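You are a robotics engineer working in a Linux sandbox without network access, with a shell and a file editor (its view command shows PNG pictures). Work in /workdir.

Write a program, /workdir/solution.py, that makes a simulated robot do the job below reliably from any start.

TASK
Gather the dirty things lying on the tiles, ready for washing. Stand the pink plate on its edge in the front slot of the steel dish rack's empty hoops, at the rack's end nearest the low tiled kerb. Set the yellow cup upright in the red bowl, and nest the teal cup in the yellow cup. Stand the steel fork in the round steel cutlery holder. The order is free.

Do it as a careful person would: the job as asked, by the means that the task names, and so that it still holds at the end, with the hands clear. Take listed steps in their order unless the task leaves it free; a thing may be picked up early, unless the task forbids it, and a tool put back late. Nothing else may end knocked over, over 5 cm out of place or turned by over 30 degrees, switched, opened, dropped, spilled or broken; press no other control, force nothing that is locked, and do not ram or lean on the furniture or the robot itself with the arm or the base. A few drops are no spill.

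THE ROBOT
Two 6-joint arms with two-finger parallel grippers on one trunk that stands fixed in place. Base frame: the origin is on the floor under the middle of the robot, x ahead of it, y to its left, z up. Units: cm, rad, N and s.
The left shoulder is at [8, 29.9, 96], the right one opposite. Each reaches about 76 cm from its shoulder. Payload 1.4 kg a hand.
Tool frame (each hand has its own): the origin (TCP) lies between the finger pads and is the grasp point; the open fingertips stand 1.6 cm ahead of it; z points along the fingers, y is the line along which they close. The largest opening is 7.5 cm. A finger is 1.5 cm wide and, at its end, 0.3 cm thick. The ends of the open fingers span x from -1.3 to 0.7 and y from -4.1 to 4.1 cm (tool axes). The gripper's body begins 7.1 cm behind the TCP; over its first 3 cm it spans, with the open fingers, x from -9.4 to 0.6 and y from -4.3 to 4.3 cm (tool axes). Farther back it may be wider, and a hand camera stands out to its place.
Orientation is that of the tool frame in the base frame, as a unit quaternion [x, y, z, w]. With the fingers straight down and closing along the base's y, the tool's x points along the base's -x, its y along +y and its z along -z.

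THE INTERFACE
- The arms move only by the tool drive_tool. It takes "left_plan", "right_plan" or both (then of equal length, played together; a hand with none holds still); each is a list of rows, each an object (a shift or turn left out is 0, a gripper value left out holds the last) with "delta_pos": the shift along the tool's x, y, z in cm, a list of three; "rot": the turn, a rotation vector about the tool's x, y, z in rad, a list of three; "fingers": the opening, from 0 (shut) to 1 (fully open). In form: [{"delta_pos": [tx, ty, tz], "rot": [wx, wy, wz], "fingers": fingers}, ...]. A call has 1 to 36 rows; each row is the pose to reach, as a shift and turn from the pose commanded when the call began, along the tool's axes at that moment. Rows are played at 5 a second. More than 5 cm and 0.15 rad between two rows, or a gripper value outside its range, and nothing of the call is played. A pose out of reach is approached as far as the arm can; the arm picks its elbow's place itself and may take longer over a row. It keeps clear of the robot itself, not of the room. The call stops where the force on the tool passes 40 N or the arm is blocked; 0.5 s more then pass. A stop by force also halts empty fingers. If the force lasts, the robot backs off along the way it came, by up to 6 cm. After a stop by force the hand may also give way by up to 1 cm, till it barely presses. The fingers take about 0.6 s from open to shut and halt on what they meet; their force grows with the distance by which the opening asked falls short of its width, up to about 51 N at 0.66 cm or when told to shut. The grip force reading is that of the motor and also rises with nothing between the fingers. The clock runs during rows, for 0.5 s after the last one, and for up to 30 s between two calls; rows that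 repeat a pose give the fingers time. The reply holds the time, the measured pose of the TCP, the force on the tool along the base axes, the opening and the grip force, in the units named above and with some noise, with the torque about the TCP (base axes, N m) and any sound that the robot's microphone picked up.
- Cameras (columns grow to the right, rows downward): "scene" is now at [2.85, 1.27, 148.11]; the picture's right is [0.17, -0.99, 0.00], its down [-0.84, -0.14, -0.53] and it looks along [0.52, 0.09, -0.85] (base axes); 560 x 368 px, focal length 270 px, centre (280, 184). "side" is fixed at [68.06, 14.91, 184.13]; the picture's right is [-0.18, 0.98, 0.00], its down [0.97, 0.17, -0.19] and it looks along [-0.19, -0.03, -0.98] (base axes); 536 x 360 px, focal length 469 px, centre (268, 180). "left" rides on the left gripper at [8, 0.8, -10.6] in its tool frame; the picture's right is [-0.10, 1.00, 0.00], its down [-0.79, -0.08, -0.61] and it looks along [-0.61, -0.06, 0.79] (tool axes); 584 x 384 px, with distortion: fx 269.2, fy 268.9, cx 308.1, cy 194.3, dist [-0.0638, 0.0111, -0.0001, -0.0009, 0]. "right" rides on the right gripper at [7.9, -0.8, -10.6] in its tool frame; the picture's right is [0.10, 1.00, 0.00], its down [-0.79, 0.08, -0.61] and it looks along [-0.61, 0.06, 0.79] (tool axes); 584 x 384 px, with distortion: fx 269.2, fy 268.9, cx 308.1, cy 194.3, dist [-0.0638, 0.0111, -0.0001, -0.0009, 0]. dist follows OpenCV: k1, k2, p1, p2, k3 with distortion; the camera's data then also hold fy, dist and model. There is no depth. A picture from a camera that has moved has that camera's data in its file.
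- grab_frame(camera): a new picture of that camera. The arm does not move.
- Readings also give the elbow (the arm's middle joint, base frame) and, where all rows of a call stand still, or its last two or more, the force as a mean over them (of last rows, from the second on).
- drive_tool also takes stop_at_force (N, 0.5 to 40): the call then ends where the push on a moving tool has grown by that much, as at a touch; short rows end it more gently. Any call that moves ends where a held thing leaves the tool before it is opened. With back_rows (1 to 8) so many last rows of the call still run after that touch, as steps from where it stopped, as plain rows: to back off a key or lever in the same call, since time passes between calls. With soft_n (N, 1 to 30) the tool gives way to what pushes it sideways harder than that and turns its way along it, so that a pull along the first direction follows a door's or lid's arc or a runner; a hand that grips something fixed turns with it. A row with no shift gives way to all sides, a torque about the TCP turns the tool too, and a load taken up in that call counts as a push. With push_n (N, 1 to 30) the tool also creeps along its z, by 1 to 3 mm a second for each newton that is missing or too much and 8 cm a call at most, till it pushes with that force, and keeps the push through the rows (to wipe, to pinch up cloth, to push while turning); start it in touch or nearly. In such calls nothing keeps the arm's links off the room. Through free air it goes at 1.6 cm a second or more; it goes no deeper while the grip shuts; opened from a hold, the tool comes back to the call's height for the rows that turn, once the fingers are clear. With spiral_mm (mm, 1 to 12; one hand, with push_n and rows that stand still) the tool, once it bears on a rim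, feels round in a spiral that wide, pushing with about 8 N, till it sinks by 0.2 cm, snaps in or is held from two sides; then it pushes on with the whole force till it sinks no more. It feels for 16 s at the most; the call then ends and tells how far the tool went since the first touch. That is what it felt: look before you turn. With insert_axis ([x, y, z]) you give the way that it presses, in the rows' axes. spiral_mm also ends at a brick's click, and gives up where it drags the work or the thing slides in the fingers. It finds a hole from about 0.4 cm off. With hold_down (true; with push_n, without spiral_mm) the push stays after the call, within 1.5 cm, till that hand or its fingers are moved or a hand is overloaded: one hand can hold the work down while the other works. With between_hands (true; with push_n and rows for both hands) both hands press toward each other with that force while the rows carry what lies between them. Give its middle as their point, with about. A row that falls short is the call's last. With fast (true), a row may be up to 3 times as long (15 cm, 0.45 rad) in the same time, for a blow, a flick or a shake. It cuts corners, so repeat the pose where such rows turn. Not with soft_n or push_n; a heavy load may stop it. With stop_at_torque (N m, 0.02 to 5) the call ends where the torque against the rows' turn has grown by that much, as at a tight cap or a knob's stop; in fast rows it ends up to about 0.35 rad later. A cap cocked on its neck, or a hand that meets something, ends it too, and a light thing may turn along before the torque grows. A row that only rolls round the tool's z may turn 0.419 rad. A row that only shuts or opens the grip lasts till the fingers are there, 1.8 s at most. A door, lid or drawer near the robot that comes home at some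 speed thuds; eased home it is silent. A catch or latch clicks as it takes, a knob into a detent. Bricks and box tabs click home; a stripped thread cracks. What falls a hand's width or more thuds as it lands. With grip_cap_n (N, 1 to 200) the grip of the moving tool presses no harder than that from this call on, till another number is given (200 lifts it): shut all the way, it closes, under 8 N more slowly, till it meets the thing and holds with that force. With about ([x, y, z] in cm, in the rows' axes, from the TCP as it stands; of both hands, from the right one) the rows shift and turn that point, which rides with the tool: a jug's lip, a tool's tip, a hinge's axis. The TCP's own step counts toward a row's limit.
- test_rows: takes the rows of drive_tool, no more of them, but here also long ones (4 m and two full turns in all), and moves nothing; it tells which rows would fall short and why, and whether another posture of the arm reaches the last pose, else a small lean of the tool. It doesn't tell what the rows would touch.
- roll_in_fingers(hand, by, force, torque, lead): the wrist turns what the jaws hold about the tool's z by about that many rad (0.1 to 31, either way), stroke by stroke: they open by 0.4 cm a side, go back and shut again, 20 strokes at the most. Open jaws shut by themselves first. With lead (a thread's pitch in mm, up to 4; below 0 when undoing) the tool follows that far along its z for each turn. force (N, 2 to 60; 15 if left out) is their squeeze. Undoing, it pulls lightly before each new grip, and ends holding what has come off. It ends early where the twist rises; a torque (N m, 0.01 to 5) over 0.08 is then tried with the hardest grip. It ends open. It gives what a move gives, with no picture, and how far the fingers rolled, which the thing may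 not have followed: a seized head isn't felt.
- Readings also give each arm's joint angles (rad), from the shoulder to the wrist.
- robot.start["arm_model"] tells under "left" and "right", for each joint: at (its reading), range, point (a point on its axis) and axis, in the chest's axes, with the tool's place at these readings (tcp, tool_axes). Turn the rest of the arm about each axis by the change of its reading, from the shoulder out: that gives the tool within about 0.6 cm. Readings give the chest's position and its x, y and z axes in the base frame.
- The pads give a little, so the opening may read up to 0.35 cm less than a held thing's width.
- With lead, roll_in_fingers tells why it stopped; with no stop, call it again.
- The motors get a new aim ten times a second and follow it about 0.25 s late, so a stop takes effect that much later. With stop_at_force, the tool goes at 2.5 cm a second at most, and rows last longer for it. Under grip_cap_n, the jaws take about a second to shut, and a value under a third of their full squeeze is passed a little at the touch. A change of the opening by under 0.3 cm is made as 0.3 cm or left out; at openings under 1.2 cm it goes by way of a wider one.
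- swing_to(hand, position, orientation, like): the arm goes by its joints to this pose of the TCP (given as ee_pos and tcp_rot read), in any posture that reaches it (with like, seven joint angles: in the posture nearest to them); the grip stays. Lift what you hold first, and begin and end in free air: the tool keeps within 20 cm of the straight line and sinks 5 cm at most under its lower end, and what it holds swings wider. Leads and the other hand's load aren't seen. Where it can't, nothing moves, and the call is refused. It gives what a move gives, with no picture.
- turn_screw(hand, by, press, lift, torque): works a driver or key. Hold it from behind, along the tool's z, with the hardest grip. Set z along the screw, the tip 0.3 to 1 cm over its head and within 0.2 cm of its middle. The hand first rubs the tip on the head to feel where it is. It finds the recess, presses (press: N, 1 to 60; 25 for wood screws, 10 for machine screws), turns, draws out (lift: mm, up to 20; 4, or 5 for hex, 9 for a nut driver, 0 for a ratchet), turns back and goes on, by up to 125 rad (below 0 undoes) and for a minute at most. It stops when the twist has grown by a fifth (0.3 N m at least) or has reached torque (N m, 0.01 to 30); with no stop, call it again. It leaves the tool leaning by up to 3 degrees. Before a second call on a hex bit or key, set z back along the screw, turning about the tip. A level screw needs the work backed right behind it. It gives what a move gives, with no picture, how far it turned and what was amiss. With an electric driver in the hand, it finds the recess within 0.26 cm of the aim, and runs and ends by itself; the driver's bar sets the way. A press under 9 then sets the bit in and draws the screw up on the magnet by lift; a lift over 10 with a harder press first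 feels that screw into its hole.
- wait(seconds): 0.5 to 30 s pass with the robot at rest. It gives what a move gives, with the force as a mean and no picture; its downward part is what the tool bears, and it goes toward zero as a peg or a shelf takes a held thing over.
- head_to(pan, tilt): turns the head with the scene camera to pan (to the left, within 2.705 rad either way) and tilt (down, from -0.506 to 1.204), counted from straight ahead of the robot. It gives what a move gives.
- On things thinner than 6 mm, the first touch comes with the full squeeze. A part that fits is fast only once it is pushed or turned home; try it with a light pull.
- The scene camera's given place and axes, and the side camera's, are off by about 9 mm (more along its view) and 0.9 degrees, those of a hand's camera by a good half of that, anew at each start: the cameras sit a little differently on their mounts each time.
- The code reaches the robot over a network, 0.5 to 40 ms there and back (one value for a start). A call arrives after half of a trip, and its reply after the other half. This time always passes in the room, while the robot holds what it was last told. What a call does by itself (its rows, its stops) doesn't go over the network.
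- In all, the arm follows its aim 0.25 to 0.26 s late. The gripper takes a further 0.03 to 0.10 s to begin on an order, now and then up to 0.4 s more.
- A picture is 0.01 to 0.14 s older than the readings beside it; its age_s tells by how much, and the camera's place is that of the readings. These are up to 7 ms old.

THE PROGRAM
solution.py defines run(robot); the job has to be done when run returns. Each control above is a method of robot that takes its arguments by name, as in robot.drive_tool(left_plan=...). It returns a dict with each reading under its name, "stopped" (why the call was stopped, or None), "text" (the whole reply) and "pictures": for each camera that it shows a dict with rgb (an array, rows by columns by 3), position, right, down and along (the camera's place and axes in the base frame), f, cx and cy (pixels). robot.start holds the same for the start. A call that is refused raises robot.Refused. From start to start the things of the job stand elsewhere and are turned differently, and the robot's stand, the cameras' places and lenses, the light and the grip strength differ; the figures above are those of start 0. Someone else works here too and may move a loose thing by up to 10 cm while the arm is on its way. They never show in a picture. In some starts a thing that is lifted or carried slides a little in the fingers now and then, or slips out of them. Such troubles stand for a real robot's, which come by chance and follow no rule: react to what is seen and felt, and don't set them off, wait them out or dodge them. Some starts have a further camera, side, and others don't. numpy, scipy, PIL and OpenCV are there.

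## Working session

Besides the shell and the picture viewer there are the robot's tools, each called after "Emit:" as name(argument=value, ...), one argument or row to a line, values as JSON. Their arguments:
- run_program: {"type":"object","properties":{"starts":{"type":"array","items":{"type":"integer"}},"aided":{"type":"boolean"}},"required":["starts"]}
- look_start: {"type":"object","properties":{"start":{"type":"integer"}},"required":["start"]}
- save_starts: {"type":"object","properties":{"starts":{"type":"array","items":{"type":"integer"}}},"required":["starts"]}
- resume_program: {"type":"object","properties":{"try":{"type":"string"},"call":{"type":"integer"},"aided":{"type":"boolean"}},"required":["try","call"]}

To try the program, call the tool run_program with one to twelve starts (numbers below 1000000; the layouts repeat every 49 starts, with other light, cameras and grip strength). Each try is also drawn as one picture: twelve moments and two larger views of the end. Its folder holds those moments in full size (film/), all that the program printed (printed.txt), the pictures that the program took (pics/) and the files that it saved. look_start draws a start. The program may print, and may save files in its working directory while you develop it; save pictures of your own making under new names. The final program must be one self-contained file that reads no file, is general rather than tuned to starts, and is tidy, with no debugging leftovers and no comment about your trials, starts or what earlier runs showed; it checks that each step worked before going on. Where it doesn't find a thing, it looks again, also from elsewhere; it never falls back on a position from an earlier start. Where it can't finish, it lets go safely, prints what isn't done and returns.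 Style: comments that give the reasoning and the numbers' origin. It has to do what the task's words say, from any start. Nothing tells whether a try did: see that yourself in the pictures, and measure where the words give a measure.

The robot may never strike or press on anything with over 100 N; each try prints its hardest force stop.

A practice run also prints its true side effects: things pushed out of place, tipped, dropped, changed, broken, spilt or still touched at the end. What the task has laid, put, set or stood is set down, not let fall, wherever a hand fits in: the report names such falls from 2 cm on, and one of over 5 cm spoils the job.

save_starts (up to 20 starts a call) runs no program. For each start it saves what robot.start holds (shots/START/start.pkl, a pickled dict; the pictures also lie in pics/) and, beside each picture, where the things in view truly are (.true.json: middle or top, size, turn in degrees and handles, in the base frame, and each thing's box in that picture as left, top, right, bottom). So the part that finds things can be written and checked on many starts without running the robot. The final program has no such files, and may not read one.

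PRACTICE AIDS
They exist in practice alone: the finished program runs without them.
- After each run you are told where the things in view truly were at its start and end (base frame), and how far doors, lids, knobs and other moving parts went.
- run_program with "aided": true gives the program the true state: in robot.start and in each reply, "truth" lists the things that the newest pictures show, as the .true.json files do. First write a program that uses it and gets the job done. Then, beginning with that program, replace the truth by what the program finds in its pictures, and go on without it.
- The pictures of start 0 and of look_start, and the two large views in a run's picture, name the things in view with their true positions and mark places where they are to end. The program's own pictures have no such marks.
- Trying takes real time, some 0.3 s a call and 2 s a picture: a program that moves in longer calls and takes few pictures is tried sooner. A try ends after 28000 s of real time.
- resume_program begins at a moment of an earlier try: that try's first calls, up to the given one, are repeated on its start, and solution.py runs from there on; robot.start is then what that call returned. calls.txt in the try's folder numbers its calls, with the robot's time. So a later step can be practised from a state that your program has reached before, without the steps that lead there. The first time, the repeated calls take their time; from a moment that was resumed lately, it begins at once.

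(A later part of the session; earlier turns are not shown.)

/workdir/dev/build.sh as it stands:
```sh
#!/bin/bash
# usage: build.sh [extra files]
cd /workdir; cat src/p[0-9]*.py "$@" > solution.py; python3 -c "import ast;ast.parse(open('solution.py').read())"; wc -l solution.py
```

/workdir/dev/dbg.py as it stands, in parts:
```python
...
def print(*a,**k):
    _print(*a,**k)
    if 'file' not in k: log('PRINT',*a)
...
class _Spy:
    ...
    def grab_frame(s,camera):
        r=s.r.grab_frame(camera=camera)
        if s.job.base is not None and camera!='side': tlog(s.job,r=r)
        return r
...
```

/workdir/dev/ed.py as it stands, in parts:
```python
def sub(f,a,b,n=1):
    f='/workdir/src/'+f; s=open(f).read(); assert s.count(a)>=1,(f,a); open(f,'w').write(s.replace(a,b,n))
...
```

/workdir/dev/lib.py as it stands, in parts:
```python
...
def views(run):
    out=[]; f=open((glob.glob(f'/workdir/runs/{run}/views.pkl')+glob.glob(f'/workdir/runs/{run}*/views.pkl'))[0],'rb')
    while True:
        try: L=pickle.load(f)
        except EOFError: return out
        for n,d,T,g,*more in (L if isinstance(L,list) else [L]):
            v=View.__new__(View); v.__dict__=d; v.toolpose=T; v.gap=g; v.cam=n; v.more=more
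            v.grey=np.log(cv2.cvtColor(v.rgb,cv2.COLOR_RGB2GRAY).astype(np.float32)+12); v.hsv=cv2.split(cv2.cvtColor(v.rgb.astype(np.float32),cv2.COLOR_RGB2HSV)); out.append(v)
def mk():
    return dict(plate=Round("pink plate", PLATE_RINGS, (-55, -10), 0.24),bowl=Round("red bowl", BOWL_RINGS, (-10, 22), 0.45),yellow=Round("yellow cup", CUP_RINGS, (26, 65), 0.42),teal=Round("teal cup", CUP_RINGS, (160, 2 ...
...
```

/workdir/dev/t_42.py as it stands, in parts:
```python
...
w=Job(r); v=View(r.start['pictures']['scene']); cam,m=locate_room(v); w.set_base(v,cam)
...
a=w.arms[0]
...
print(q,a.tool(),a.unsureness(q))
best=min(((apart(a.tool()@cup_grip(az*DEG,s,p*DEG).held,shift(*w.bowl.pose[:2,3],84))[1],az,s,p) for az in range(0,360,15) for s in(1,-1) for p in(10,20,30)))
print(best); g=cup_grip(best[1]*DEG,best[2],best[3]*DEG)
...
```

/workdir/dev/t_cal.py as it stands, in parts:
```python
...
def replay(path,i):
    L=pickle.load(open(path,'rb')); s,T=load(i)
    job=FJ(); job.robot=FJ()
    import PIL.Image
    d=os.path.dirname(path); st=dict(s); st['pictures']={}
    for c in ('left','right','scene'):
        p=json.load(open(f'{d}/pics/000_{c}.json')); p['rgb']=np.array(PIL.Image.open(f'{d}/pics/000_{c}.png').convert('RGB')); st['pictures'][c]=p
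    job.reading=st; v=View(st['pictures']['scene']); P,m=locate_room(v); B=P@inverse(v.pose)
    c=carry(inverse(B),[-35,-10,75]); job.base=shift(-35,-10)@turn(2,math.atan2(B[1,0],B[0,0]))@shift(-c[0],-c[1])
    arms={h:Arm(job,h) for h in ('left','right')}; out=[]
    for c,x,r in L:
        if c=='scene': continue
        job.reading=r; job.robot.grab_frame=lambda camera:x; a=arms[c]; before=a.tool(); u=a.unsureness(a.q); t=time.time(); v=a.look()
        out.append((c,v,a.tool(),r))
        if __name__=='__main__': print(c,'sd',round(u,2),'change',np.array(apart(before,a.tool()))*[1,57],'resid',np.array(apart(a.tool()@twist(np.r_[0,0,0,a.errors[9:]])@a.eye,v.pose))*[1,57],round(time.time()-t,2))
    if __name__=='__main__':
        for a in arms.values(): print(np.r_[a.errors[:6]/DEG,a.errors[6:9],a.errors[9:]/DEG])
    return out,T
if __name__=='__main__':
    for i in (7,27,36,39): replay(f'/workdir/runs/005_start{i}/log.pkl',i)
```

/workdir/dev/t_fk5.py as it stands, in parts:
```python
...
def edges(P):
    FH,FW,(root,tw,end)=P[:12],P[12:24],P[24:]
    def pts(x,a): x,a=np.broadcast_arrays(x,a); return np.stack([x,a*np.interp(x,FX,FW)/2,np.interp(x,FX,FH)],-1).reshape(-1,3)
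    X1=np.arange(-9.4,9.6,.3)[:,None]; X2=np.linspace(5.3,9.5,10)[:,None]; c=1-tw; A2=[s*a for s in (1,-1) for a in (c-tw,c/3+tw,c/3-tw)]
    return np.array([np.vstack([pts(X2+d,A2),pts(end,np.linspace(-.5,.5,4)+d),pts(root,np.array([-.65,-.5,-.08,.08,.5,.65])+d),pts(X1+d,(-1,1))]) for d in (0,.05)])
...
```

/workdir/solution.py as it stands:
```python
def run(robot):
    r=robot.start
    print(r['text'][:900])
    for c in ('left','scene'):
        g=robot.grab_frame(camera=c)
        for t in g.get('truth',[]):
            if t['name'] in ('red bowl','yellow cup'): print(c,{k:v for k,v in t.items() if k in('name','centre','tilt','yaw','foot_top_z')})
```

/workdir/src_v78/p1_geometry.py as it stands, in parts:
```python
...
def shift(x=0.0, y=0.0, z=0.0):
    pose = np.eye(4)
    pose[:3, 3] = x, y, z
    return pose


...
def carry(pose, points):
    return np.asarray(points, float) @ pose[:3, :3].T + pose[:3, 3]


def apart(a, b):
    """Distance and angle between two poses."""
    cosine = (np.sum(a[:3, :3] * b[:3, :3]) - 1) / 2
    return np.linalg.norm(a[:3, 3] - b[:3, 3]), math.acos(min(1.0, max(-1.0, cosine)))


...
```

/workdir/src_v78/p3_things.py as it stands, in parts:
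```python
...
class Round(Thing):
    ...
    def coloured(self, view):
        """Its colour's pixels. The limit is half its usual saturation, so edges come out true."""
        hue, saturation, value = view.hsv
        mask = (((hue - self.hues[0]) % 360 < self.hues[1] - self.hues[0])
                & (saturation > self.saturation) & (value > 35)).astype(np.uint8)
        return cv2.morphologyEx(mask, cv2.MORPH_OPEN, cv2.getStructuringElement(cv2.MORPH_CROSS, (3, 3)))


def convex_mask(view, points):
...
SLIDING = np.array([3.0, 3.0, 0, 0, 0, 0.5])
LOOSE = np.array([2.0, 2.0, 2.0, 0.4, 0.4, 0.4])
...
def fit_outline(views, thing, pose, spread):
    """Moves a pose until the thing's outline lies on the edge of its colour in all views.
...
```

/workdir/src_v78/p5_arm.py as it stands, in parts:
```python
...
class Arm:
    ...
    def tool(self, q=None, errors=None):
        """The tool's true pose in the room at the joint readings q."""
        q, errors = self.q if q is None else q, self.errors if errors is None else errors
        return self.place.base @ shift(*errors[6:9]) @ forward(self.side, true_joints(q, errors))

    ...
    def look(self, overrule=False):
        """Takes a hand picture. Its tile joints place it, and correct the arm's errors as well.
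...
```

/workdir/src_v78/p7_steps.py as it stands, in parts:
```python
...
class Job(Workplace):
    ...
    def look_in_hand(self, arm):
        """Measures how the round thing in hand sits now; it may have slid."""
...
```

```bash
cd /workdir && cp solution_v78.py solution.py && cd dev && sed -i 's/for s in(1,-1) for p/for s in(1,) for p/' t_42.py && OMP_NUM_THREADS=1 timeout 300 python t_42.py | tail -9; cat ../src/p3_things.py
```

```text
014 [ 0.9  -0.14  2.6  -0.17  1.59 -1.19] [-46.44  -7.45  88.28] 0.21107424104180073 [ 0.11 -0.12  0.28  4.51  0.45 -0.05] [ 1.96 -1.36 -0.51]
016 [ 0.57  0.76  1.16  0.65  1.31 -0.49] [-27.88 -15.08  88.51] 0.1950481291855632 [ 0.41 -0.04  0.26  4.32  0.75  0.07] [ 1.96 -1.29 -0.51]
yellow [-24.73 -13.    75.34]
[ 0.65 -0.15  2.19  0.94  2.07  1.45] [[ -0.61  -0.71   0.37 -48.85]
 [ -0.62   0.71   0.34   5.36]
 [ -0.5   -0.02  -0.87  91.86]
 [  0.     0.     0.     1.  ]] 0.2217065857249557
(0.02265854146812088, 315, 1, 30)
nominal cup [-51.22   7.71  84.58] [-0.01  0.02  1.  ]


# --------------------------------------------------------------------------------------------
# The loose things. A thing's frame has its origin in the middle of its underside, z up.
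# --------------------------------------------------------------------------------------------
class Thing:
    """Points on its outside, spheres that fill it, and its pose in the room if that is known."""

    def __init__(self, name, points, spheres=None):
        self.name, self.points, self.spheres = name, points, spheres
        self.pose = None


class Round(Thing):
    """A round thing, given by rings (radius, height) and, if it has one, by its colour."""

    def __init__(self, name, rings, hues=None, saturation=None, spheres=None):
        super().__init__(name, np.vstack([circle(radius, z) for radius, z in rings]), spheres)
        self.hues, self.saturation = hues, saturation
        self.radius, self.height = np.max(rings, 0)
        self.middle = np.array([0, 0, self.height / 2])

    def coloured(self, view):
        """Its colour's pixels. The limit is half its usual saturation, so edges come out true."""
        hue, saturation, value = view.hsv
        mask = (((hue - self.hues[0]) % 360 < self.hues[1] - self.hues[0])
                & (saturation > self.saturation) & (value > 35)).astype(np.uint8)
        return cv2.morphologyEx(mask, cv2.MORPH_OPEN, cv2.getStructuringElement(cv2.MORPH_CROSS, (3, 3)))


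def convex_mask(view, points):
    mask = np.zeros(view.grey.shape, np.uint8)
    pixels = view.project(points)
    pixels = pixels[pixels[:, 0] != -999]
    if len(pixels) > 2:
        cv2.fillConvexPoly(mask, cv2.convexHull(np.round(pixels).astype(np.int32)), 1)
    return mask


def hand_mask(view, tool, gap):
    """The pixels of a hand picture that the fingers and their slide take up."""
    finger = np.vstack([FINGER_OUTLINE, (0.5, 0, -7), (-9, 0, -7)]) + (0, gap / 2, 0)
    slide = np.array(list(itertools.product((-9.4, 0.7), (-5, 5), (-6.9, -9))))
    parts = [convex_mask(view, carry(tool, part)) for part in (finger, finger * (1, -1, 1), slide)]
    return cv2.dilate(np.max(parts, 0), np.ones((5, 5))) > 0


# How far a pose may be off (shift and turn): on a level surface, or free in the air.
SLIDING = np.array([3.0, 3.0, 0, 0, 0, 0.5])
LOOSE = np.array([2.0, 2.0, 2.0, 0.4, 0.4, 0.4])


def outline(view, thing, pose, count=90):
    """Evenly spaced points on a thing's outline, in its frame, and 1 cm outward there in pixels."""
    pixels = view.project(carry(pose, thing.points))
    ahead = np.flatnonzero(pixels[:, 0] != -999)
    if len(ahead) < 12:
        return None
    corners = thing.points[ahead[cv2.convexHull(pixels[ahead].astype(np.float32), returnPoints=False)[:, 0]]]
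    corners = np.vstack([corners, corners[:1]])
    run = np.r_[0, np.cumsum(np.linalg.norm(np.diff(corners, axis=0), axis=1))]
    points = np.column_stack([np.interp(np.arange(count) * run[-1] / count, run, c) for c in corners.T])
    pixels = view.project(carry(pose, points))
    way = np.roll(pixels, -1, 0) - np.roll(pixels, 1, 0) + 1e-9
    scale = view.focal[0] / np.maximum(carry(inverse(view.pose) @ pose, points)[:, 2], 1)
    return points, way[:, ::-1] * (1, -1) * (scale / np.linalg.norm(way, axis=1))[:, None]


def colour_edges(colour, pixels, outward, reach):
    """How far (cm) outside each pixel the colour ends, NaN if not within reach; and where it goes on."""
    steps = np.linspace(-reach, reach, 41)
    across = lookup(colour, pixels + steps[:, None, None] * outward) - 0.5
    falling = (across[:-1] > 0) & (across[1:] <= 0)
    last, each = 39 - falling[::-1].argmax(0), np.arange(len(pixels))
    inner, outer = across[last, each], across[last + 1, each]
    drop = np.where(falling.any(0), inner - outer, np.nan)
    return steps[last] + inner / drop * reach / 20, across[-1] > 0


def fit_outline(views, thing, pose, spread):
    """Moves a pose until the thing's outline lies on the edge of its colour in all views.

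    Stretches that are hidden, or that touch something of the same colour, drop out.
    Returns the pose and the share of the outline that fits, summed over the views.
    """
    colours = [cv2.GaussianBlur(thing.coloured(view).astype(np.float32), (0, 0), 0.7) for view in views]
    x = np.zeros(6)

    def seen(view, points, x):
        return view.project(carry(nudge(pose, thing.middle, x * spread), points))

    for reach in (3.0, 3.0, 2.0, 2.0, 1.2, 1.2, 0.7, 0.7, 0.7):
        information, pull, share = np.eye(6), -x, 0.0
        for view, colour in zip(views, colours):
            found = outline(view, thing, nudge(pose, thing.middle, x * spread))
            if found is None:
                continue
            points, outward = found
            scale = np.linalg.norm(outward, axis=1)
            miss, beyond = colour_edges(colour, seen(view, points, x), outward, reach)
            share += np.mean(np.abs(miss) < 0.12 + 1 / scale) - 0.5 * beyond.mean()
            # An edge inside the outline may be that of something in front, so it counts for less.
            weight = np.nan_to_num(1 / (1 + (miss / (np.where(miss < 0, 0.25, 0.5) * reach)) ** 2) ** 2)
            slope = jacobian(lambda x: (seen(view, points, x) * outward).sum(1) / scale ** 2, x)
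            weighted = slope.T * weight / 0.3 ** 2
            information, pull = information + weighted @ slope, pull + weighted @ np.nan_to_num(miss)
        x = x + np.linalg.solve(information, pull)
    return nudge(pose, thing.middle, x * spread), share


def on_counter(point):
    """The stretch of counter in front of the rack, where the job's things can be."""
    return COUNTER_EDGE - 3 < point[0] < -9 and -52 < point[1] < 36


def colour_spots(views, thing, height=None):
    """Places over the tiles where a patch of the thing's colour shows, the largest first."""
    patches = []
    for view in views:
        _, _, stats, middles = cv2.connectedComponentsWithStats(thing.coloured(view))
        for area, middle in zip(stats[1:, cv2.CC_STAT_AREA], middles[1:]):
            spot = view.on_level(middle, TILES + (height or 0.6 * thing.height))[0]
            size = area * (np.linalg.norm(spot - view.pose[:3, 3]) / view.focal[0]) ** 2
            if size > 3 and on_counter(spot):
                patches.append((size, *spot[:2]))
    spots = []
    for _, *spot in sorted(patches, reverse=True):
        if all(math.dist(spot, other) > 4 for other in spots):
            spots.append(spot)
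    return spots[:3]


def best_fit(views, thing, poses, spread):
    return max((fit_outline(views, thing, pose, spread) for pose in poses),
               key=lambda fit: fit[1], default=(None, 0.0))


def tumbled(views, thing):
    """Poses to start from for a thing that may have fallen any way round, also onto something."""
    ways = [(0, 0), (180, 0)] + [(tilt, yaw) for tilt in (40, 85) for yaw in range(0, 360, 45)]
    return [shift(*spot, TILES + height) @ turn(2, yaw * DEG) @ turn(1, tilt * DEG) @ shift(*-thing.middle)
            for height in (3.5, 8) for spot in colour_spots(views, thing, height)[:2] for tilt, yaw in ways]


def on_tiles(thing, spot, yaw, tilt):
    """A round thing that touches the tiles, its middle over the spot and its axis tilted toward yaw."""
    turned = turn(2, yaw) @ turn(1, tilt) @ shift(*-thing.middle)
    return shift(*spot, TILES - carry(turned, thing.points)[:, 2].min()) @ turned


def settled(thing, pose):
    """The pose nearest to this one in which the thing stands, lies or stands upside down on the tiles."""
    tilt = min((0, LYING, math.pi), key=lambda tilt: abs(math.cos(tilt) - pose[2, 2]))
    return on_tiles(thing, carry(pose, thing.middle)[:2], math.atan2(pose[1, 2], pose[0, 2]), tilt)


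LYING = 80 * DEG                               # a lying cup's taper raises its axis by 10 degrees
CUP_RINGS = [(2.45, 0), (2.8, 1), (3.2, 3), (3.45, 5), (3.72, 8.05)]
BOWL_RINGS = [(3.7, 0), (5.2, 1), (6.0, 2), (6.7, 4), (7.9, 6.5)]
PLATE_RINGS = [(5.5, 0), (10.8, 3.3), (10.75, 3.45)]
HOLDER_RINGS = [(4.9, 0), (4.9, 6), (4.9, 9), (5.0, 11.5)]
CUP_SPHERES = np.array([(0, 0, 2.4, 2.9), (0, 0, 5.3, 3.7)])
PLATE_SPHERES = np.array([(*point, 1.5) for point in circle(9.3, 2.7, 16)]
                         + [(*point, 2.0) for point in circle(5.3, 1.7, 8)])Traceback (most recent call last):
  File "/workdir/dev/t_42.py", line 25, in <module>
    v=w.look_in_hand(a); P=a.tool()@a.held; print('seen cup',P[:3,3],P[:3,2],'base mid',carry(inverse(w.base)@P,(0,0,4)))
  File "/workdir/src/p7_steps.py", line 221, in look_in_hand
    raise Trouble(f"the {arm.thing.name} does not sit in the fingers as it should")
lib.Trouble: the yellow cup does not sit in the fingers as it should
```

View /tmp/m0.png

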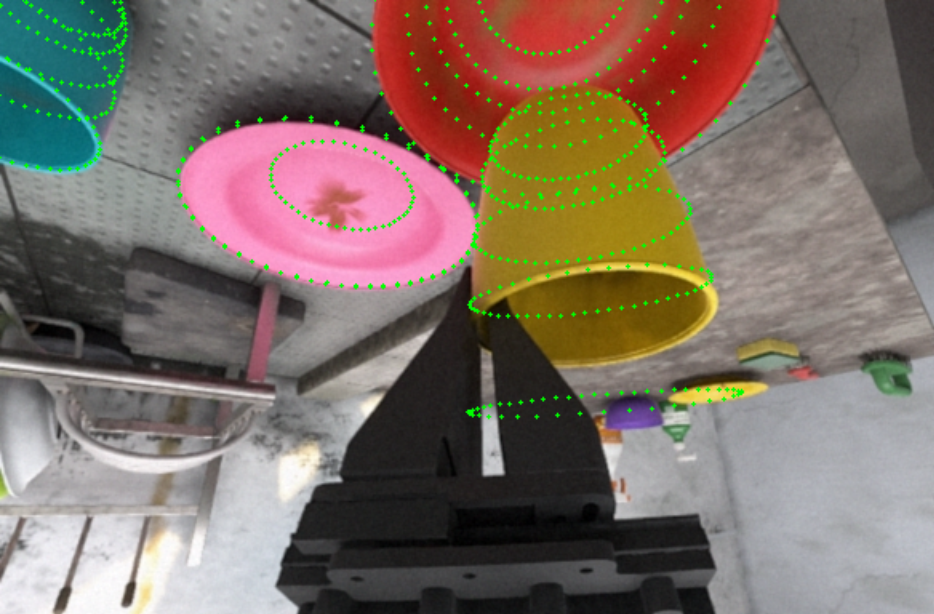

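```bash
cd /workdir/dev && ls; cat lib.py; python - <<'E'
s=open('t_42.py').read()
i=s.index("v=w.look_in_hand(a)")
s=s[:i]+'''
v=a.look()
for blank in (0,1):
    if blank: v.hsv[1][232:258,410:490]=0
    for gap_shift in (0,-0.3,0.3):
        P=shift(z=gap_shift)@a.tool()@a.held
        for i in range(12): P,sh=fit_outline([v],w.yellow,P,LOOSE)
        print('blank',blank,P[:3,3],P[:3,2],round(sh,2))
'''
open('/tmp/t_42b.py','w').write("import sys; sys.path.insert(0,'/workdir/dev')\n"+s)
E
OMP_NUM_THREADS=1 timeout 300 python /tmp/t_42b.py | tail -7; cat ../runs/078_start40/printed.txt; ls ../runs/078_start40/pics/*.png | xargs -n1 basename | tr '\n' ' '; sed -n 36,62p ../runs/078_start40/calls.txt | tr '\n' ';'
```

```text
__pycache__
base.py
build.sh
c_cups.py
c_exit.py
c_seat.py
data.py
dbg.py
e1.py
e2.py
e3.py
e4.py
e_cup.py
e_cups.py
e_drop.py
e_fork.py
e_fork2.py
e_guard.py
e_plate1.py
e_plate2.py
e_push.py
e_top.py
ed.py
fake.py
fk.pkl
fkfit.pkl
fkpar.npy
flex.pkl
forkloop.py
fres.pkl
fset.py
herr.pkl
hold.pkl
hset.py
lib.py
mont.py
mv.py
pile.pkl
probe.py
reg.py
resume.py
stand.pkl
t2.py
t3.py
t4.py
t_267.py
t_34.py
t_404.py
t_404b.py
t_42.py
t_a.py
t_b.py
t_c.py
t_cal.py
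t_clue.py
t_crop.py
t_crop2.py
t_crop3.py
t_cupv.py
t_edge.py
t_eye.py
t_eye2.py
t_eye3.py
t_eye4.py
t_f18.py
t_fh.py
t_fit.py
t_fit2.py
t_fk.py
t_fk2.py
t_fk3.py
t_fk4.py
t_fk5.py
t_fk6.py
t_fland.py
t_flex.py
t_flex2.py
t_fork.py
t_fork2.py
t_fs.py
t_fs2.py
t_fs3.py
t_fz.py
t_geom.py
t_grips.py
t_guard.py
t_guard2.py
t_guard3.py
t_h2.py
t_h3.py
t_hold.py
t_ih.py
t_ih2.py
t_ih3.py
t_land.py
t_margin.py
t_move.py
t_moved.py
t_n2.py
t_nest.py
t_noway.py
t_noway2.py
t_park.py
t_pile.py
t_pile2.py
t_pile3.py
t_pile4.py
t_pile5.py
t_pl.py
t_pl2.py
t_plan.py
t_press.py
t_probe.py
t_q.py
t_replay.py
t_room.py
t_sf.py
t_shape.py
t_shape2.py
t_shelf.py
t_slip.py
t_slip2.py
t_sp.py
t_st.py
t_stand.py
t_stand2.py
t_stand3.py
t_steel.py
t_steel2.py
t_thr.py
t_thr2.py
t_thr3.py
t_thr4.py
t_thr5.py
t_tight.py
t_v.py
t_v2.py
t_v3.py
t_wide.py
t_x.py
t_y.py
t_z.py
thr.pkl
import sys,pickle,glob,json,time,os
sys.path.insert(0,'/workdir/dev')
for f in sorted(glob.glob('/workdir/'+os.environ.get('SRC','src')+'/p[0-9]*.py')): exec(compile(open(f).read(),f,'exec'))
np.set_printoptions(precision=2,suppress=True,linewidth=170)
def load(i):
    s=pickle.load(open(f'/workdir/shots/{i}/start.pkl','rb'))
    T={}
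    for f in glob.glob(f'/workdir/shots/{i}/pics/*.true.json'):
        for t in json.load(open(f))['things']: T[t['name']]=t
    return s,T
def trueroom(T):
    t=T['left front plate slot']; return inverse(shift(t['top'][0],t['top'][1])@turn(2,math.radians(t['yaw']+90)))
_C=None
def regview(i,cam='scene'):
    global _C
    if _C is None: _C=pickle.load(open('/workdir/dev/cams.pkl','rb'))
    s,T=load(i); c=_C[(i,cam)]; G=shift(*c.t); G[:3,:3]=c.R
    return View(s['pictures'][cam]).at(G)
def views(run):
    out=[]; f=open((glob.glob(f'/workdir/runs/{run}/views.pkl')+glob.glob(f'/workdir/runs/{run}*/views.pkl'))[0],'rb')
    while True:
        try: L=pickle.load(f)
        except EOFError: return out
        for n,d,T,g,*more in (L if isinstance(L,list) else [L]):
            v=View.__new__(View); v.__dict__=d; v.toolpose=T; v.gap=g; v.cam=n; v.more=more
            v.grey=np.log(cv2.cvtColor(v.rgb,cv2.COLOR_RGB2GRAY).astype(np.float32)+12); v.hsv=cv2.split(cv2.cvtColor(v.rgb.astype(np.float32),cv2.COLOR_RGB2HSV)); out.append(v)
def mk():
    return dict(plate=Round("pink plate", PLATE_RINGS, (-55, -10), 0.24),bowl=Round("red bowl", BOWL_RINGS, (-10, 22), 0.45),yellow=Round("yellow cup", CUP_RINGS, (26, 65), 0.42),teal=Round("teal cup", CUP_RINGS, (160, 205), 0.28))
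def overlay(v,items,text=''):
    im=v.rgb.copy()
    for th,P in items:
        if th.hues:
            cs,_=cv2.findContours(th.coloured(v),cv2.RETR_LIST,cv2.CHAIN_APPROX_NONE); cv2.drawContours(im,cs,-1,(0,0,255),1)
        if P is not None:
            cs,_=cv2.findContours(convex_mask(v,carry(P,th.points)),cv2.RETR_LIST,cv2.CHAIN_APPROX_NONE); cv2.drawContours(im,cs,-1,(0,255,0),1)
    cv2.putText(im,text,(5,15),0,.5,(255,255,0),1); return im
def sheet(ims,cols=3,out='/workdir/m0.png',size=(584,384)):
    ims=[cv2.resize(i,size) if i.shape[1::-1]!=size else i for i in ims]
    while len(ims)%cols: ims.append(ims[0]*0)
    cv2.imwrite(out,np.vstack([np.hstack(ims[k:k+cols]) for k in range(0,len(ims),cols)])[...,::-1])
nominal cup [-51.22   7.71  84.58] [-0.01  0.02  1.  ]
blank 0 [-52.34   6.14  87.61] [0.04 0.1  0.99] 0.29
blank 0 [-52.34   6.13  87.62] [0.03 0.09 1.  ] 0.33
blank 0 [-52.32   6.14  87.6 ] [0.04 0.09 0.99] 0.27
blank 1 [-51.04   7.87  85.01] [-0.03 -0.01  1.  ] 0.86
blank 1 [-51.04   7.89  85.  ] [-0.03 -0.02  1.  ] 0.86
blank 1 [-51.05   7.87  85.01] [-0.03 -0.01  1.  ] 0.86
teal cup: the teal cup does not go down into the yellow cup
All four things are in their places.
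000_left.png 000_right.png 000_scene.png 000_side.png 005_scene.png 008_right.png 010_right.png 012_right.png 015_right.png 017_right.png 019_right.png 030_right.png 043_scene.png 046_left.png 048_left.png 051_left.png 059_left.png 077_scene.png 081_right.png 086_left.png 091_left.png 101_left.png 109_scene.png 111_left.png 114_left.png 122_left.png 142_scene.png 144_right.png 151_scene.png 161_scene.png 163_right.png 36 63.1 s drive_tool;37 63.1 s grab_frame;38 66.6 s drive_tool;39 66.6 s grab_frame;40 70.8 s drive_tool;41 70.8 s grab_frame;42 71.8 s drive_tool;43 72.5 s drive_tool;44 73.6 s drive_tool;45 76.1 s drive_tool;46 77.6 s drive_tool;47 80.5 s drive_tool;48 80.5 s grab_frame;49 81.8 s drive_tool;50 82.5 s drive_tool;51 83.2 s drive_tool;52 84.0 s drive_tool;53 86.1 s drive_tool;54 87.6 s drive_tool;55 88.7 s drive_tool;56 91.7 s drive_tool;57 93.7 s drive_tool;58 94.8 s drive_tool;59 96.5 s drive_tool;60 97.4 s drive_tool;61 103.8 s drive_tool;62 103.8 s grab_frame;
```

View /workdir/runs/078_start40/pics/059_left.png

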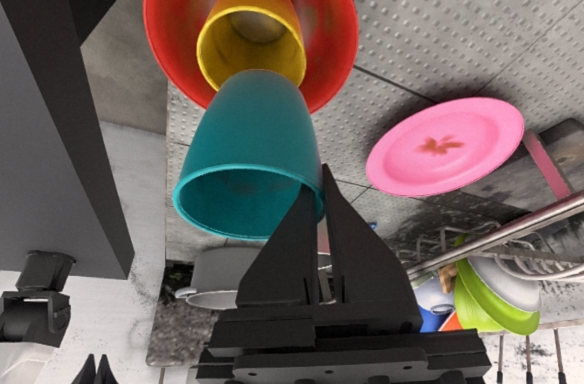

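```bash
cd /workdir && cat > dev/e_truth.py <<'E'
def run(robot):
    r=robot.start
    print({k:v for k,v in r.items() if k.startswith('left') and k[5:] in('ee_pos','force','finger_gap','joint angles')})
    g=robot.grab_frame(camera='left')
    for t in g.get('truth',[]):
        if t['name'] in ('red bowl','yellow cup','teal cup'): print({k:v for k,v in t.items() if k in('name','centre','tilt','foot_top_z')})
E
cp dev/e_truth.py solution.py
```

```text
(no output)
```

Emit:
resume_program(
  try="078_start40",
  call=52,
  aided=true,
)

```text
start 40: the program ran to its end; ended at 84 s after 1 calls; force stops 0; side effects: dirty cup is still touched; picture: runs/081_start40/film.png
truly, at the start (base frame, cm): pink plate middle [54.5, 15.2, 76.7], turned -82.0 degrees; left front plate slot top [80.3, 9.5, 84.5], turned -90.0 degrees; yellow cup middle [55.6, -3.6, 79.0], turned -90.0 degrees; dirty bowl top [29.9, 15.8, 76.0], turned -93.0 degrees; teal cup middle [43.6, -2.5, 79.0], turned -90.0 degrees; dirty cup top [55.6, -3.6, 75.6], turned -90.0 degrees; fork middle [30.8, -11.9, 76.1], turned -131.0 degrees; spoon holder top [49.4, -16.3, 75.4], turned 73.0 degrees; red bowl middle [29.9, 15.8, 78.2], turned -93.0 degrees; steel spoon holder middle [49.4, -16.3, 80.8], turned 73.0 degrees
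truly, at the end (base frame, cm): pink plate middle [58.6, 8.8, 76.7], turned -83.0 degrees; left front plate slot top [80.3, 9.5, 84.5], turned -90.0 degrees; yellow cup middle [29.7, 16.4, 80.0], turned -41.0 degrees; dirty bowl top [29.9, 15.8, 76.0], turned -93.0 degrees; teal cup middle [29.5, 16.7, 88.9], turned -154.0 degrees; dirty cup top [29.7, 16.4, 76.6], turned -41.0 degrees; fork middle [30.8, -11.9, 76.1], turned -131.0 degrees; spoon holder top [49.4, -16.3, 75.4], turned 73.0 degrees; red bowl middle [29.9, 15.8, 78.2], turned -93.0 degrees; big wash pot middle [44.0, -53.1, 81.3], turned -103.0 degrees; steel spoon holder middle [49.4, -16.3, 80.8], turned 73.0 degrees; steel wok turner middle [52.9, -49.3, 85.1], turned -158.0 degrees; white soap tub middle [43.6, -82.5, 107.6], turned 18.0 degrees
{'left_ee_pos': [32.5, 18.81, 92.07], 'left_force': [-3.7, 1.5, -2.7], 'left_finger_gap': 0.45, 'left_joint angles': [0.377, 0.079, 0.0, 1.963, 0.955, 1.37, -0.668]}
{'name': 'yellow cup', 'centre': [29.7, 16.4, 80.0], 'tilt': 0, 'foot_top_z': [76.0, 84.0]}
{'name': 'teal cup', 'centre': [29.5, 16.7, 88.9], 'tilt': 4, 'foot_top_z': [84.6, 93.2]}
{'name': 'red bowl', 'centre': [29.9, 15.8, 78.2], 'tilt': 0, 'foot_top_z': [75.0, 81.5]}
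```

Emit:
resume_program(
  try="078_start40",
  call=53,
  aided=true,
)

```text
start 40: the program ran to its end; ended at 86 s after 1 calls; force stops 0; side effects: dirty cup is still touched; picture: runs/082_start40/film.png
truly, at the start (base frame, cm): pink plate middle [54.5, 15.2, 76.7], turned -82.0 degrees; left front plate slot top [80.3, 9.5, 84.5], turned -90.0 degrees; yellow cup middle [55.6, -3.6, 79.0], turned -90.0 degrees; dirty bowl top [29.9, 15.8, 76.0], turned -93.0 degrees; teal cup middle [43.6, -2.5, 79.0], turned -90.0 degrees; dirty cup top [55.6, -3.6, 75.6], turned -90.0 degrees; fork middle [30.8, -11.9, 76.1], turned -131.0 degrees; spoon holder top [49.4, -16.3, 75.4], turned 73.0 degrees; red bowl middle [29.9, 15.8, 78.2], turned -93.0 degrees; steel spoon holder middle [49.4, -16.3, 80.8], turned 73.0 degrees
truly, at the end (base frame, cm): pink plate middle [58.6, 8.8, 76.7], turned -83.0 degrees; left front plate slot top [80.3, 9.5, 84.5], turned -90.0 degrees; yellow cup middle [30.0, 16.2, 80.6], turned -43.0 degrees; teal cup middle [31.2, 16.8, 86.6], turned -154.0 degrees; dirty cup top [29.1, 15.6, 77.4], turned -43.0 degrees; fork middle [30.8, -11.9, 76.1], turned -131.0 degrees; spoon holder top [49.4, -16.3, 75.4], turned 73.0 degrees; red bowl middle [29.9, 15.8, 78.2], turned -93.0 degrees; big wash pot middle [44.0, -53.1, 81.3], turned -103.0 degrees; steel spoon holder middle [49.4, -16.3, 80.8], turned 73.0 degrees; steel wok turner middle [52.9, -49.3, 85.1], turned -158.0 degrees; white soap tub middle [43.6, -82.5, 107.6], turned 18.0 degrees
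{'left_ee_pos': [33.95, 18.81, 89.76], 'left_force': [0.7, 0.1, 9.0], 'left_finger_gap': 0.45, 'left_joint angles': [0.374, 0.089, 0.0, 2.047, 0.789, 1.395, -0.679]}
{'name': 'yellow cup', 'centre': [30.0, 16.2, 80.6], 'tilt': 18, 'foot_top_z': [75.4, 85.8]}
{'name': 'teal cup', 'centre': [31.2, 16.8, 86.6], 'tilt': 5, 'foot_top_z': [82.2, 91.0]}
{'name': 'red bowl', 'centre': [29.9, 15.8, 78.2], 'tilt': 0, 'foot_top_z': [75.0, 81.5]}
```

```bash
cd /workdir && cp solution_v78.py solution.py && for r in 062 063 072 073 075 077 078; do cat runs/${r}_*/printed.txt; done | cut -c1-90 | sort | uniq -c | sort -rn; grep -l "does not go down into the \(yellow\|red\)\|was stopped\|does not sit" runs/0[5-7]*/printed.txt; cat dev/t_ih3.py; ls runs/*/views.pkl | wc -l; nproc
```

```text
     83 All four things are in their places.
      8 yellow cup: no arm can take the yellow cup and bring it to its place
      8 pink plate: no arm can take the pink plate and bring it to its place
      6 fork: the right arm was stopped: stopped in row 5 (right hand): the held thing left the to
      5 yellow cup: the yellow cup is not where it was
      4 pink plate: the pink plate is not where it was
      3 teal cup: the teal cup is not where it was
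      3 teal cup: the fingers missed the teal cup
      3 fork: the fork is not where it was
      3 fork: the fingers missed the fork
      2 yellow cup: the fingers missed the yellow cup
      1 yellow cup: the left arm was stopped: stopped in row 9 (left hand): the held thing left th
      1 yellow cup: the left arm was stopped: stopped in row 4 (left hand): the force on the tool 
      1 yellow cup: the left arm cannot reach
      1 teal cup: the teal cup does not sit in the fingers as it should
      1 teal cup: the teal cup does not go down into the yellow cup
      1 pink plate: the left arm was stopped: stopped in row 7 (left hand): the held thing left th
      1 pink plate: the fingers get no firm bite on the plate
      1 fork: the right arm was stopped: stopped in row 4 (right hand): the held thing left the to
      1 Not done: yellow cup, teal cup
runs/050_start356/printed.txt
runs/057_start404/printed.txt
runs/057_start426/printed.txt
runs/060_start431/printed.txt
runs/061_start431/printed.txt
runs/063_start597913/printed.txt
runs/073_start204417/printed.txt
runs/073_start213331/printed.txt
runs/073_start267266/printed.txt
runs/075_start676693/printed.txt
runs/078_start40/printed.txt
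runs/078_start41/printed.txt
runs/078_start42/printed.txt
runs/078_start48/printed.txt
from lib import *
import re
from multiprocessing import Pool
M=mk()
def one(f):
    run=f.split('/')[2]; L=open(f).read().split('\n'); V=None; out=[]
    for i,l in enumerate(L):
        if 'cup' in l and 'IN HAND' in l and 'tilt None' not in l:
            c=np.fromstring(re.search(r'\[(.*?)\]',l).group(1),sep=' '); tilt=int(re.search(r'tilt (\d+)',l).group(1)); cup=M[l.split()[1]]
            j=i
            while 'look ' not in L[j] and 'overview' not in L[j]: j+=1
            if 'overview' in L[j]: continue
            k=int(L[j].split()[1]); arm=L[j].split()[2]; V=V or views(run); v=V[k]
            n,held,T=v.more[1][arm=='right']; row=[];Ps=[]
            for sp,N in((LOOSE/2,4),(LOOSE,12)):
                P=T@held
                for _ in range(N): P,sh=fit_outline([v],cup,P,sp)
                row+=[carry(P,cup.middle)[2]-c[2],math.acos(min(1,P[2,2]))/DEG-tilt,sh]; Ps.append(P)
            out.append((run,row+[np.linalg.norm(Ps[0][:3,3]-Ps[1][:3,3]),apart(*Ps)[1]/DEG]))
    return out
if __name__=='__main__':
    fs=[f for f in sorted(glob.glob('../runs/*/log.txt')) if int(f.split('/')[2][:3])>=26]
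    R=sum(Pool(2).map(one,fs),[]); E=np.array([r[1] for r in R]); print(len(E)); print(E.mean(0)); print(E.std(0)); print(E.min(0)); print(E.max(0))
    for r in sorted(R,key=lambda r:-r[1][-1])[:6]: print(r[0],np.array(r[1]))
166
2
```

```bash
cd /workdir/dev && python - <<'E'
from ed import *
sub('p3_things.py','''def colour_edges(colour,''','''def own_colour(view, thing, pose):
    """The thing's colour with soft edges. A patch wholly outside its outline is something behind it."""
    _, patches = cv2.connectedComponents(thing.coloured(view))
    within = patches[convex_mask(view, carry(pose, thing.points)) > 0]
    return cv2.GaussianBlur(np.isin(patches, within[within > 0]).astype(np.float32), (0, 0), 0.7)


def colour_edges(colour,''')
sub('p3_things.py','''    colours = [cv2.GaussianBlur(thing.coloured(view).astype(np.float32), (0, 0), 0.7) for view in views]''','''    colours = [own_colour(view, thing, pose) for view in views]''')
E
cat ed.py; cat > t_own.py <<'E'
from lib import *
import lib,re
from multiprocessing import Pool
M={t.name:t for t in mk().values()}
new=lib.own_colour
old=lambda view,thing,pose: cv2.GaussianBlur(thing.coloured(view).astype(np.float32), (0, 0), 0.7)
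def one(f):
    run=f.split('/')[2]; out=[]; n=0
    try: V=views(run)
    except Exception as e: return 0,[]
    for k,v in enumerate(V):
        if len(v.more)<2: continue
        poses,arms=v.more[:2]; inhand={a[0]:a[2]@a[1] for a in arms if a[0]}
        for name,t in M.items():
            P0=inhand.get(name,poses.get(name))
            if P0 is None or convex_mask(v,carry(P0,t.points)).sum()<100: continue
            res=[]
            for fn in(old,new):
                lib.own_colour=fn; P=P0
                for _ in range(12 if name in inhand else 1): P,sh=fit_outline([v],t,P,LOOSE if name in inhand or P0[2,2]<.5 else SLIDING/2)
                res.append((P,sh))
            n+=1
            d=np.linalg.norm(carry(res[0][0],t.middle)-carry(res[1][0],t.middle))
            if (d>0.2 or abs(res[0][1]-res[1][1])>0.05) and max(res[0][1],res[1][1])>0.25:
                out.append((run,k,v.cam,name,name in inhand,round(d,2),round(res[0][1],2),round(res[1][1],2),round(apart(P0,res[0][0])[0],1),round(apart(P0,res[1][0])[0],1)))
    return n,out
if __name__=='__main__':
    fs=[f for f in sorted(glob.glob('../runs/*/views.pkl')) if int(f.split('/')[2][:3])>=26]; N=0
    for n,out in Pool(2).imap(one,fs):
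        N+=n
        for o in out: print(*o,flush=True)
    print(N,len(fs))
E
OMP_NUM_THREADS=1 timeout 560 python t_own.py
```

```text
def sub(f,a,b,n=1):
    f='/workdir/src/'+f; s=open(f).read(); assert s.count(a)>=1,(f,a); open(f,'w').write(s.replace(a,b,n))
def span(f,a,b,new):
    f='/workdir/src/'+f; s=open(f).read(); i=s.index(a); j=len(s) if b is None else s.index(b,i+1); open(f,'w').write(s[:i]+new+s[j:])
033_start209 7 left yellow cup False 0.02 0.68 0.73 0.1 0.1
033_start209 12 right pink plate False 0.01 0.52 0.58 0.5 0.5
037_start210 12 left red bowl False 0.01 0.46 0.34 0.7 0.7
037_start210 28 left red bowl False 0.01 0.32 0.27 0.6 0.6
037_start210 37 left red bowl False 0.02 0.6 0.54 0.6 0.7
037_start232 15 right pink plate False 0.09 0.59 0.65 0.3 0.3
040_start210 14 left pink plate False 0.02 0.72 0.77 0.4 0.5
040_start300 8 left yellow cup False 1.27 0.25 0.31 0.6 1.8
040_start327 1 left pink plate False 0.03 0.59 0.66 0.1 0.1
040_start327 4 left pink plate False 0.0 0.78 0.86 0.1 0.1
048_start61 6 right pink plate False 0.16 0.35 0.4 0.8 0.7
048_start61 10 right pink plate False 0.48 0.31 0.39 1.0 0.7
048_start61 12 right pink plate False 1.11 0.14 0.3 1.9 0.9
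048_start61 14 right pink plate False 0.74 0.17 0.31 1.3 1.0
048_start61 16 right pink plate False 0.21 0.37 0.39 0.8 0.7
057_start398 21 right pink plate False 0.97 0.69 0.63 2.3 2.9
057_start404 34 left red bowl False 0.26 0.31 0.38 1.8 1.5
057_start413 4 left yellow cup False 0.01 0.39 0.44 0.2 0.2
057_start420 17 left pink plate False 0.01 0.56 0.48 1.1 1.1
057_start431 23 left pink plate True 0.25 0.57 0.54 1.4 1.7
074_start267266 8 left yellow cup False 0.13 0.77 0.99 1.3 1.0
074_start267266 40 right pink plate False 0.02 0.54 0.61 0.5 0.5
8094 103
```

```bash
cd /workdir/dev && OMP_NUM_THREADS=1 timeout 300 python /tmp/t_42b.py | tail -6; cd .. && dev/build.sh && awk 'length>120' solution.py | wc -l && diff solution.py solution_v78.py; ls runs | grep -E "start(714230|337421|871228|539957|399676|886003|981694|933038|286381|474676|91|89)$"; python -c "print([n%49 for n in [714230, 337421, 871228, 539957, 399676, 886003, 981694, 933038, 286381, 474676,490042,490040]])"
```

```text
blank 0 [-51.04   7.88  85.  ] [-0.03 -0.02  1.  ] 0.86
blank 0 [-51.05   7.86  85.01] [-0.03 -0.01  1.  ] 0.87
blank 0 [-51.05   7.88  85.  ] [-0.03 -0.02  1.  ] 0.86
blank 1 [-51.04   7.88  85.  ] [-0.03 -0.02  1.  ] 0.86
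blank 1 [-51.05   7.86  85.01] [-0.03 -0.01  1.  ] 0.87
blank 1 [-51.05   7.88  85.  ] [-0.03 -0.02  1.  ] 0.86
2115 solution.py
0
469,475d468
< def own_colour(view, thing, pose):
<     """The thing's colour with soft edges. A patch wholly outside its outline is something behind it."""
<     _, patches = cv2.connectedComponents(thing.coloured(view))
<     within = patches[convex_mask(view, carry(pose, thing.points)) > 0]
<     return cv2.GaussianBlur(np.isin(patches, within[within > 0]).astype(np.float32), (0, 0), 0.7)
< 
< 
493c486
<     colours = [own_colour(view, thing, pose) for view in views]
---
>     colours = [cv2.GaussianBlur(thing.coloured(view).astype(np.float32), (0, 0), 0.7) for view in views]
[6, 7, 8, 26, 32, 34, 28, 29, 25, 13, 42, 40]
```

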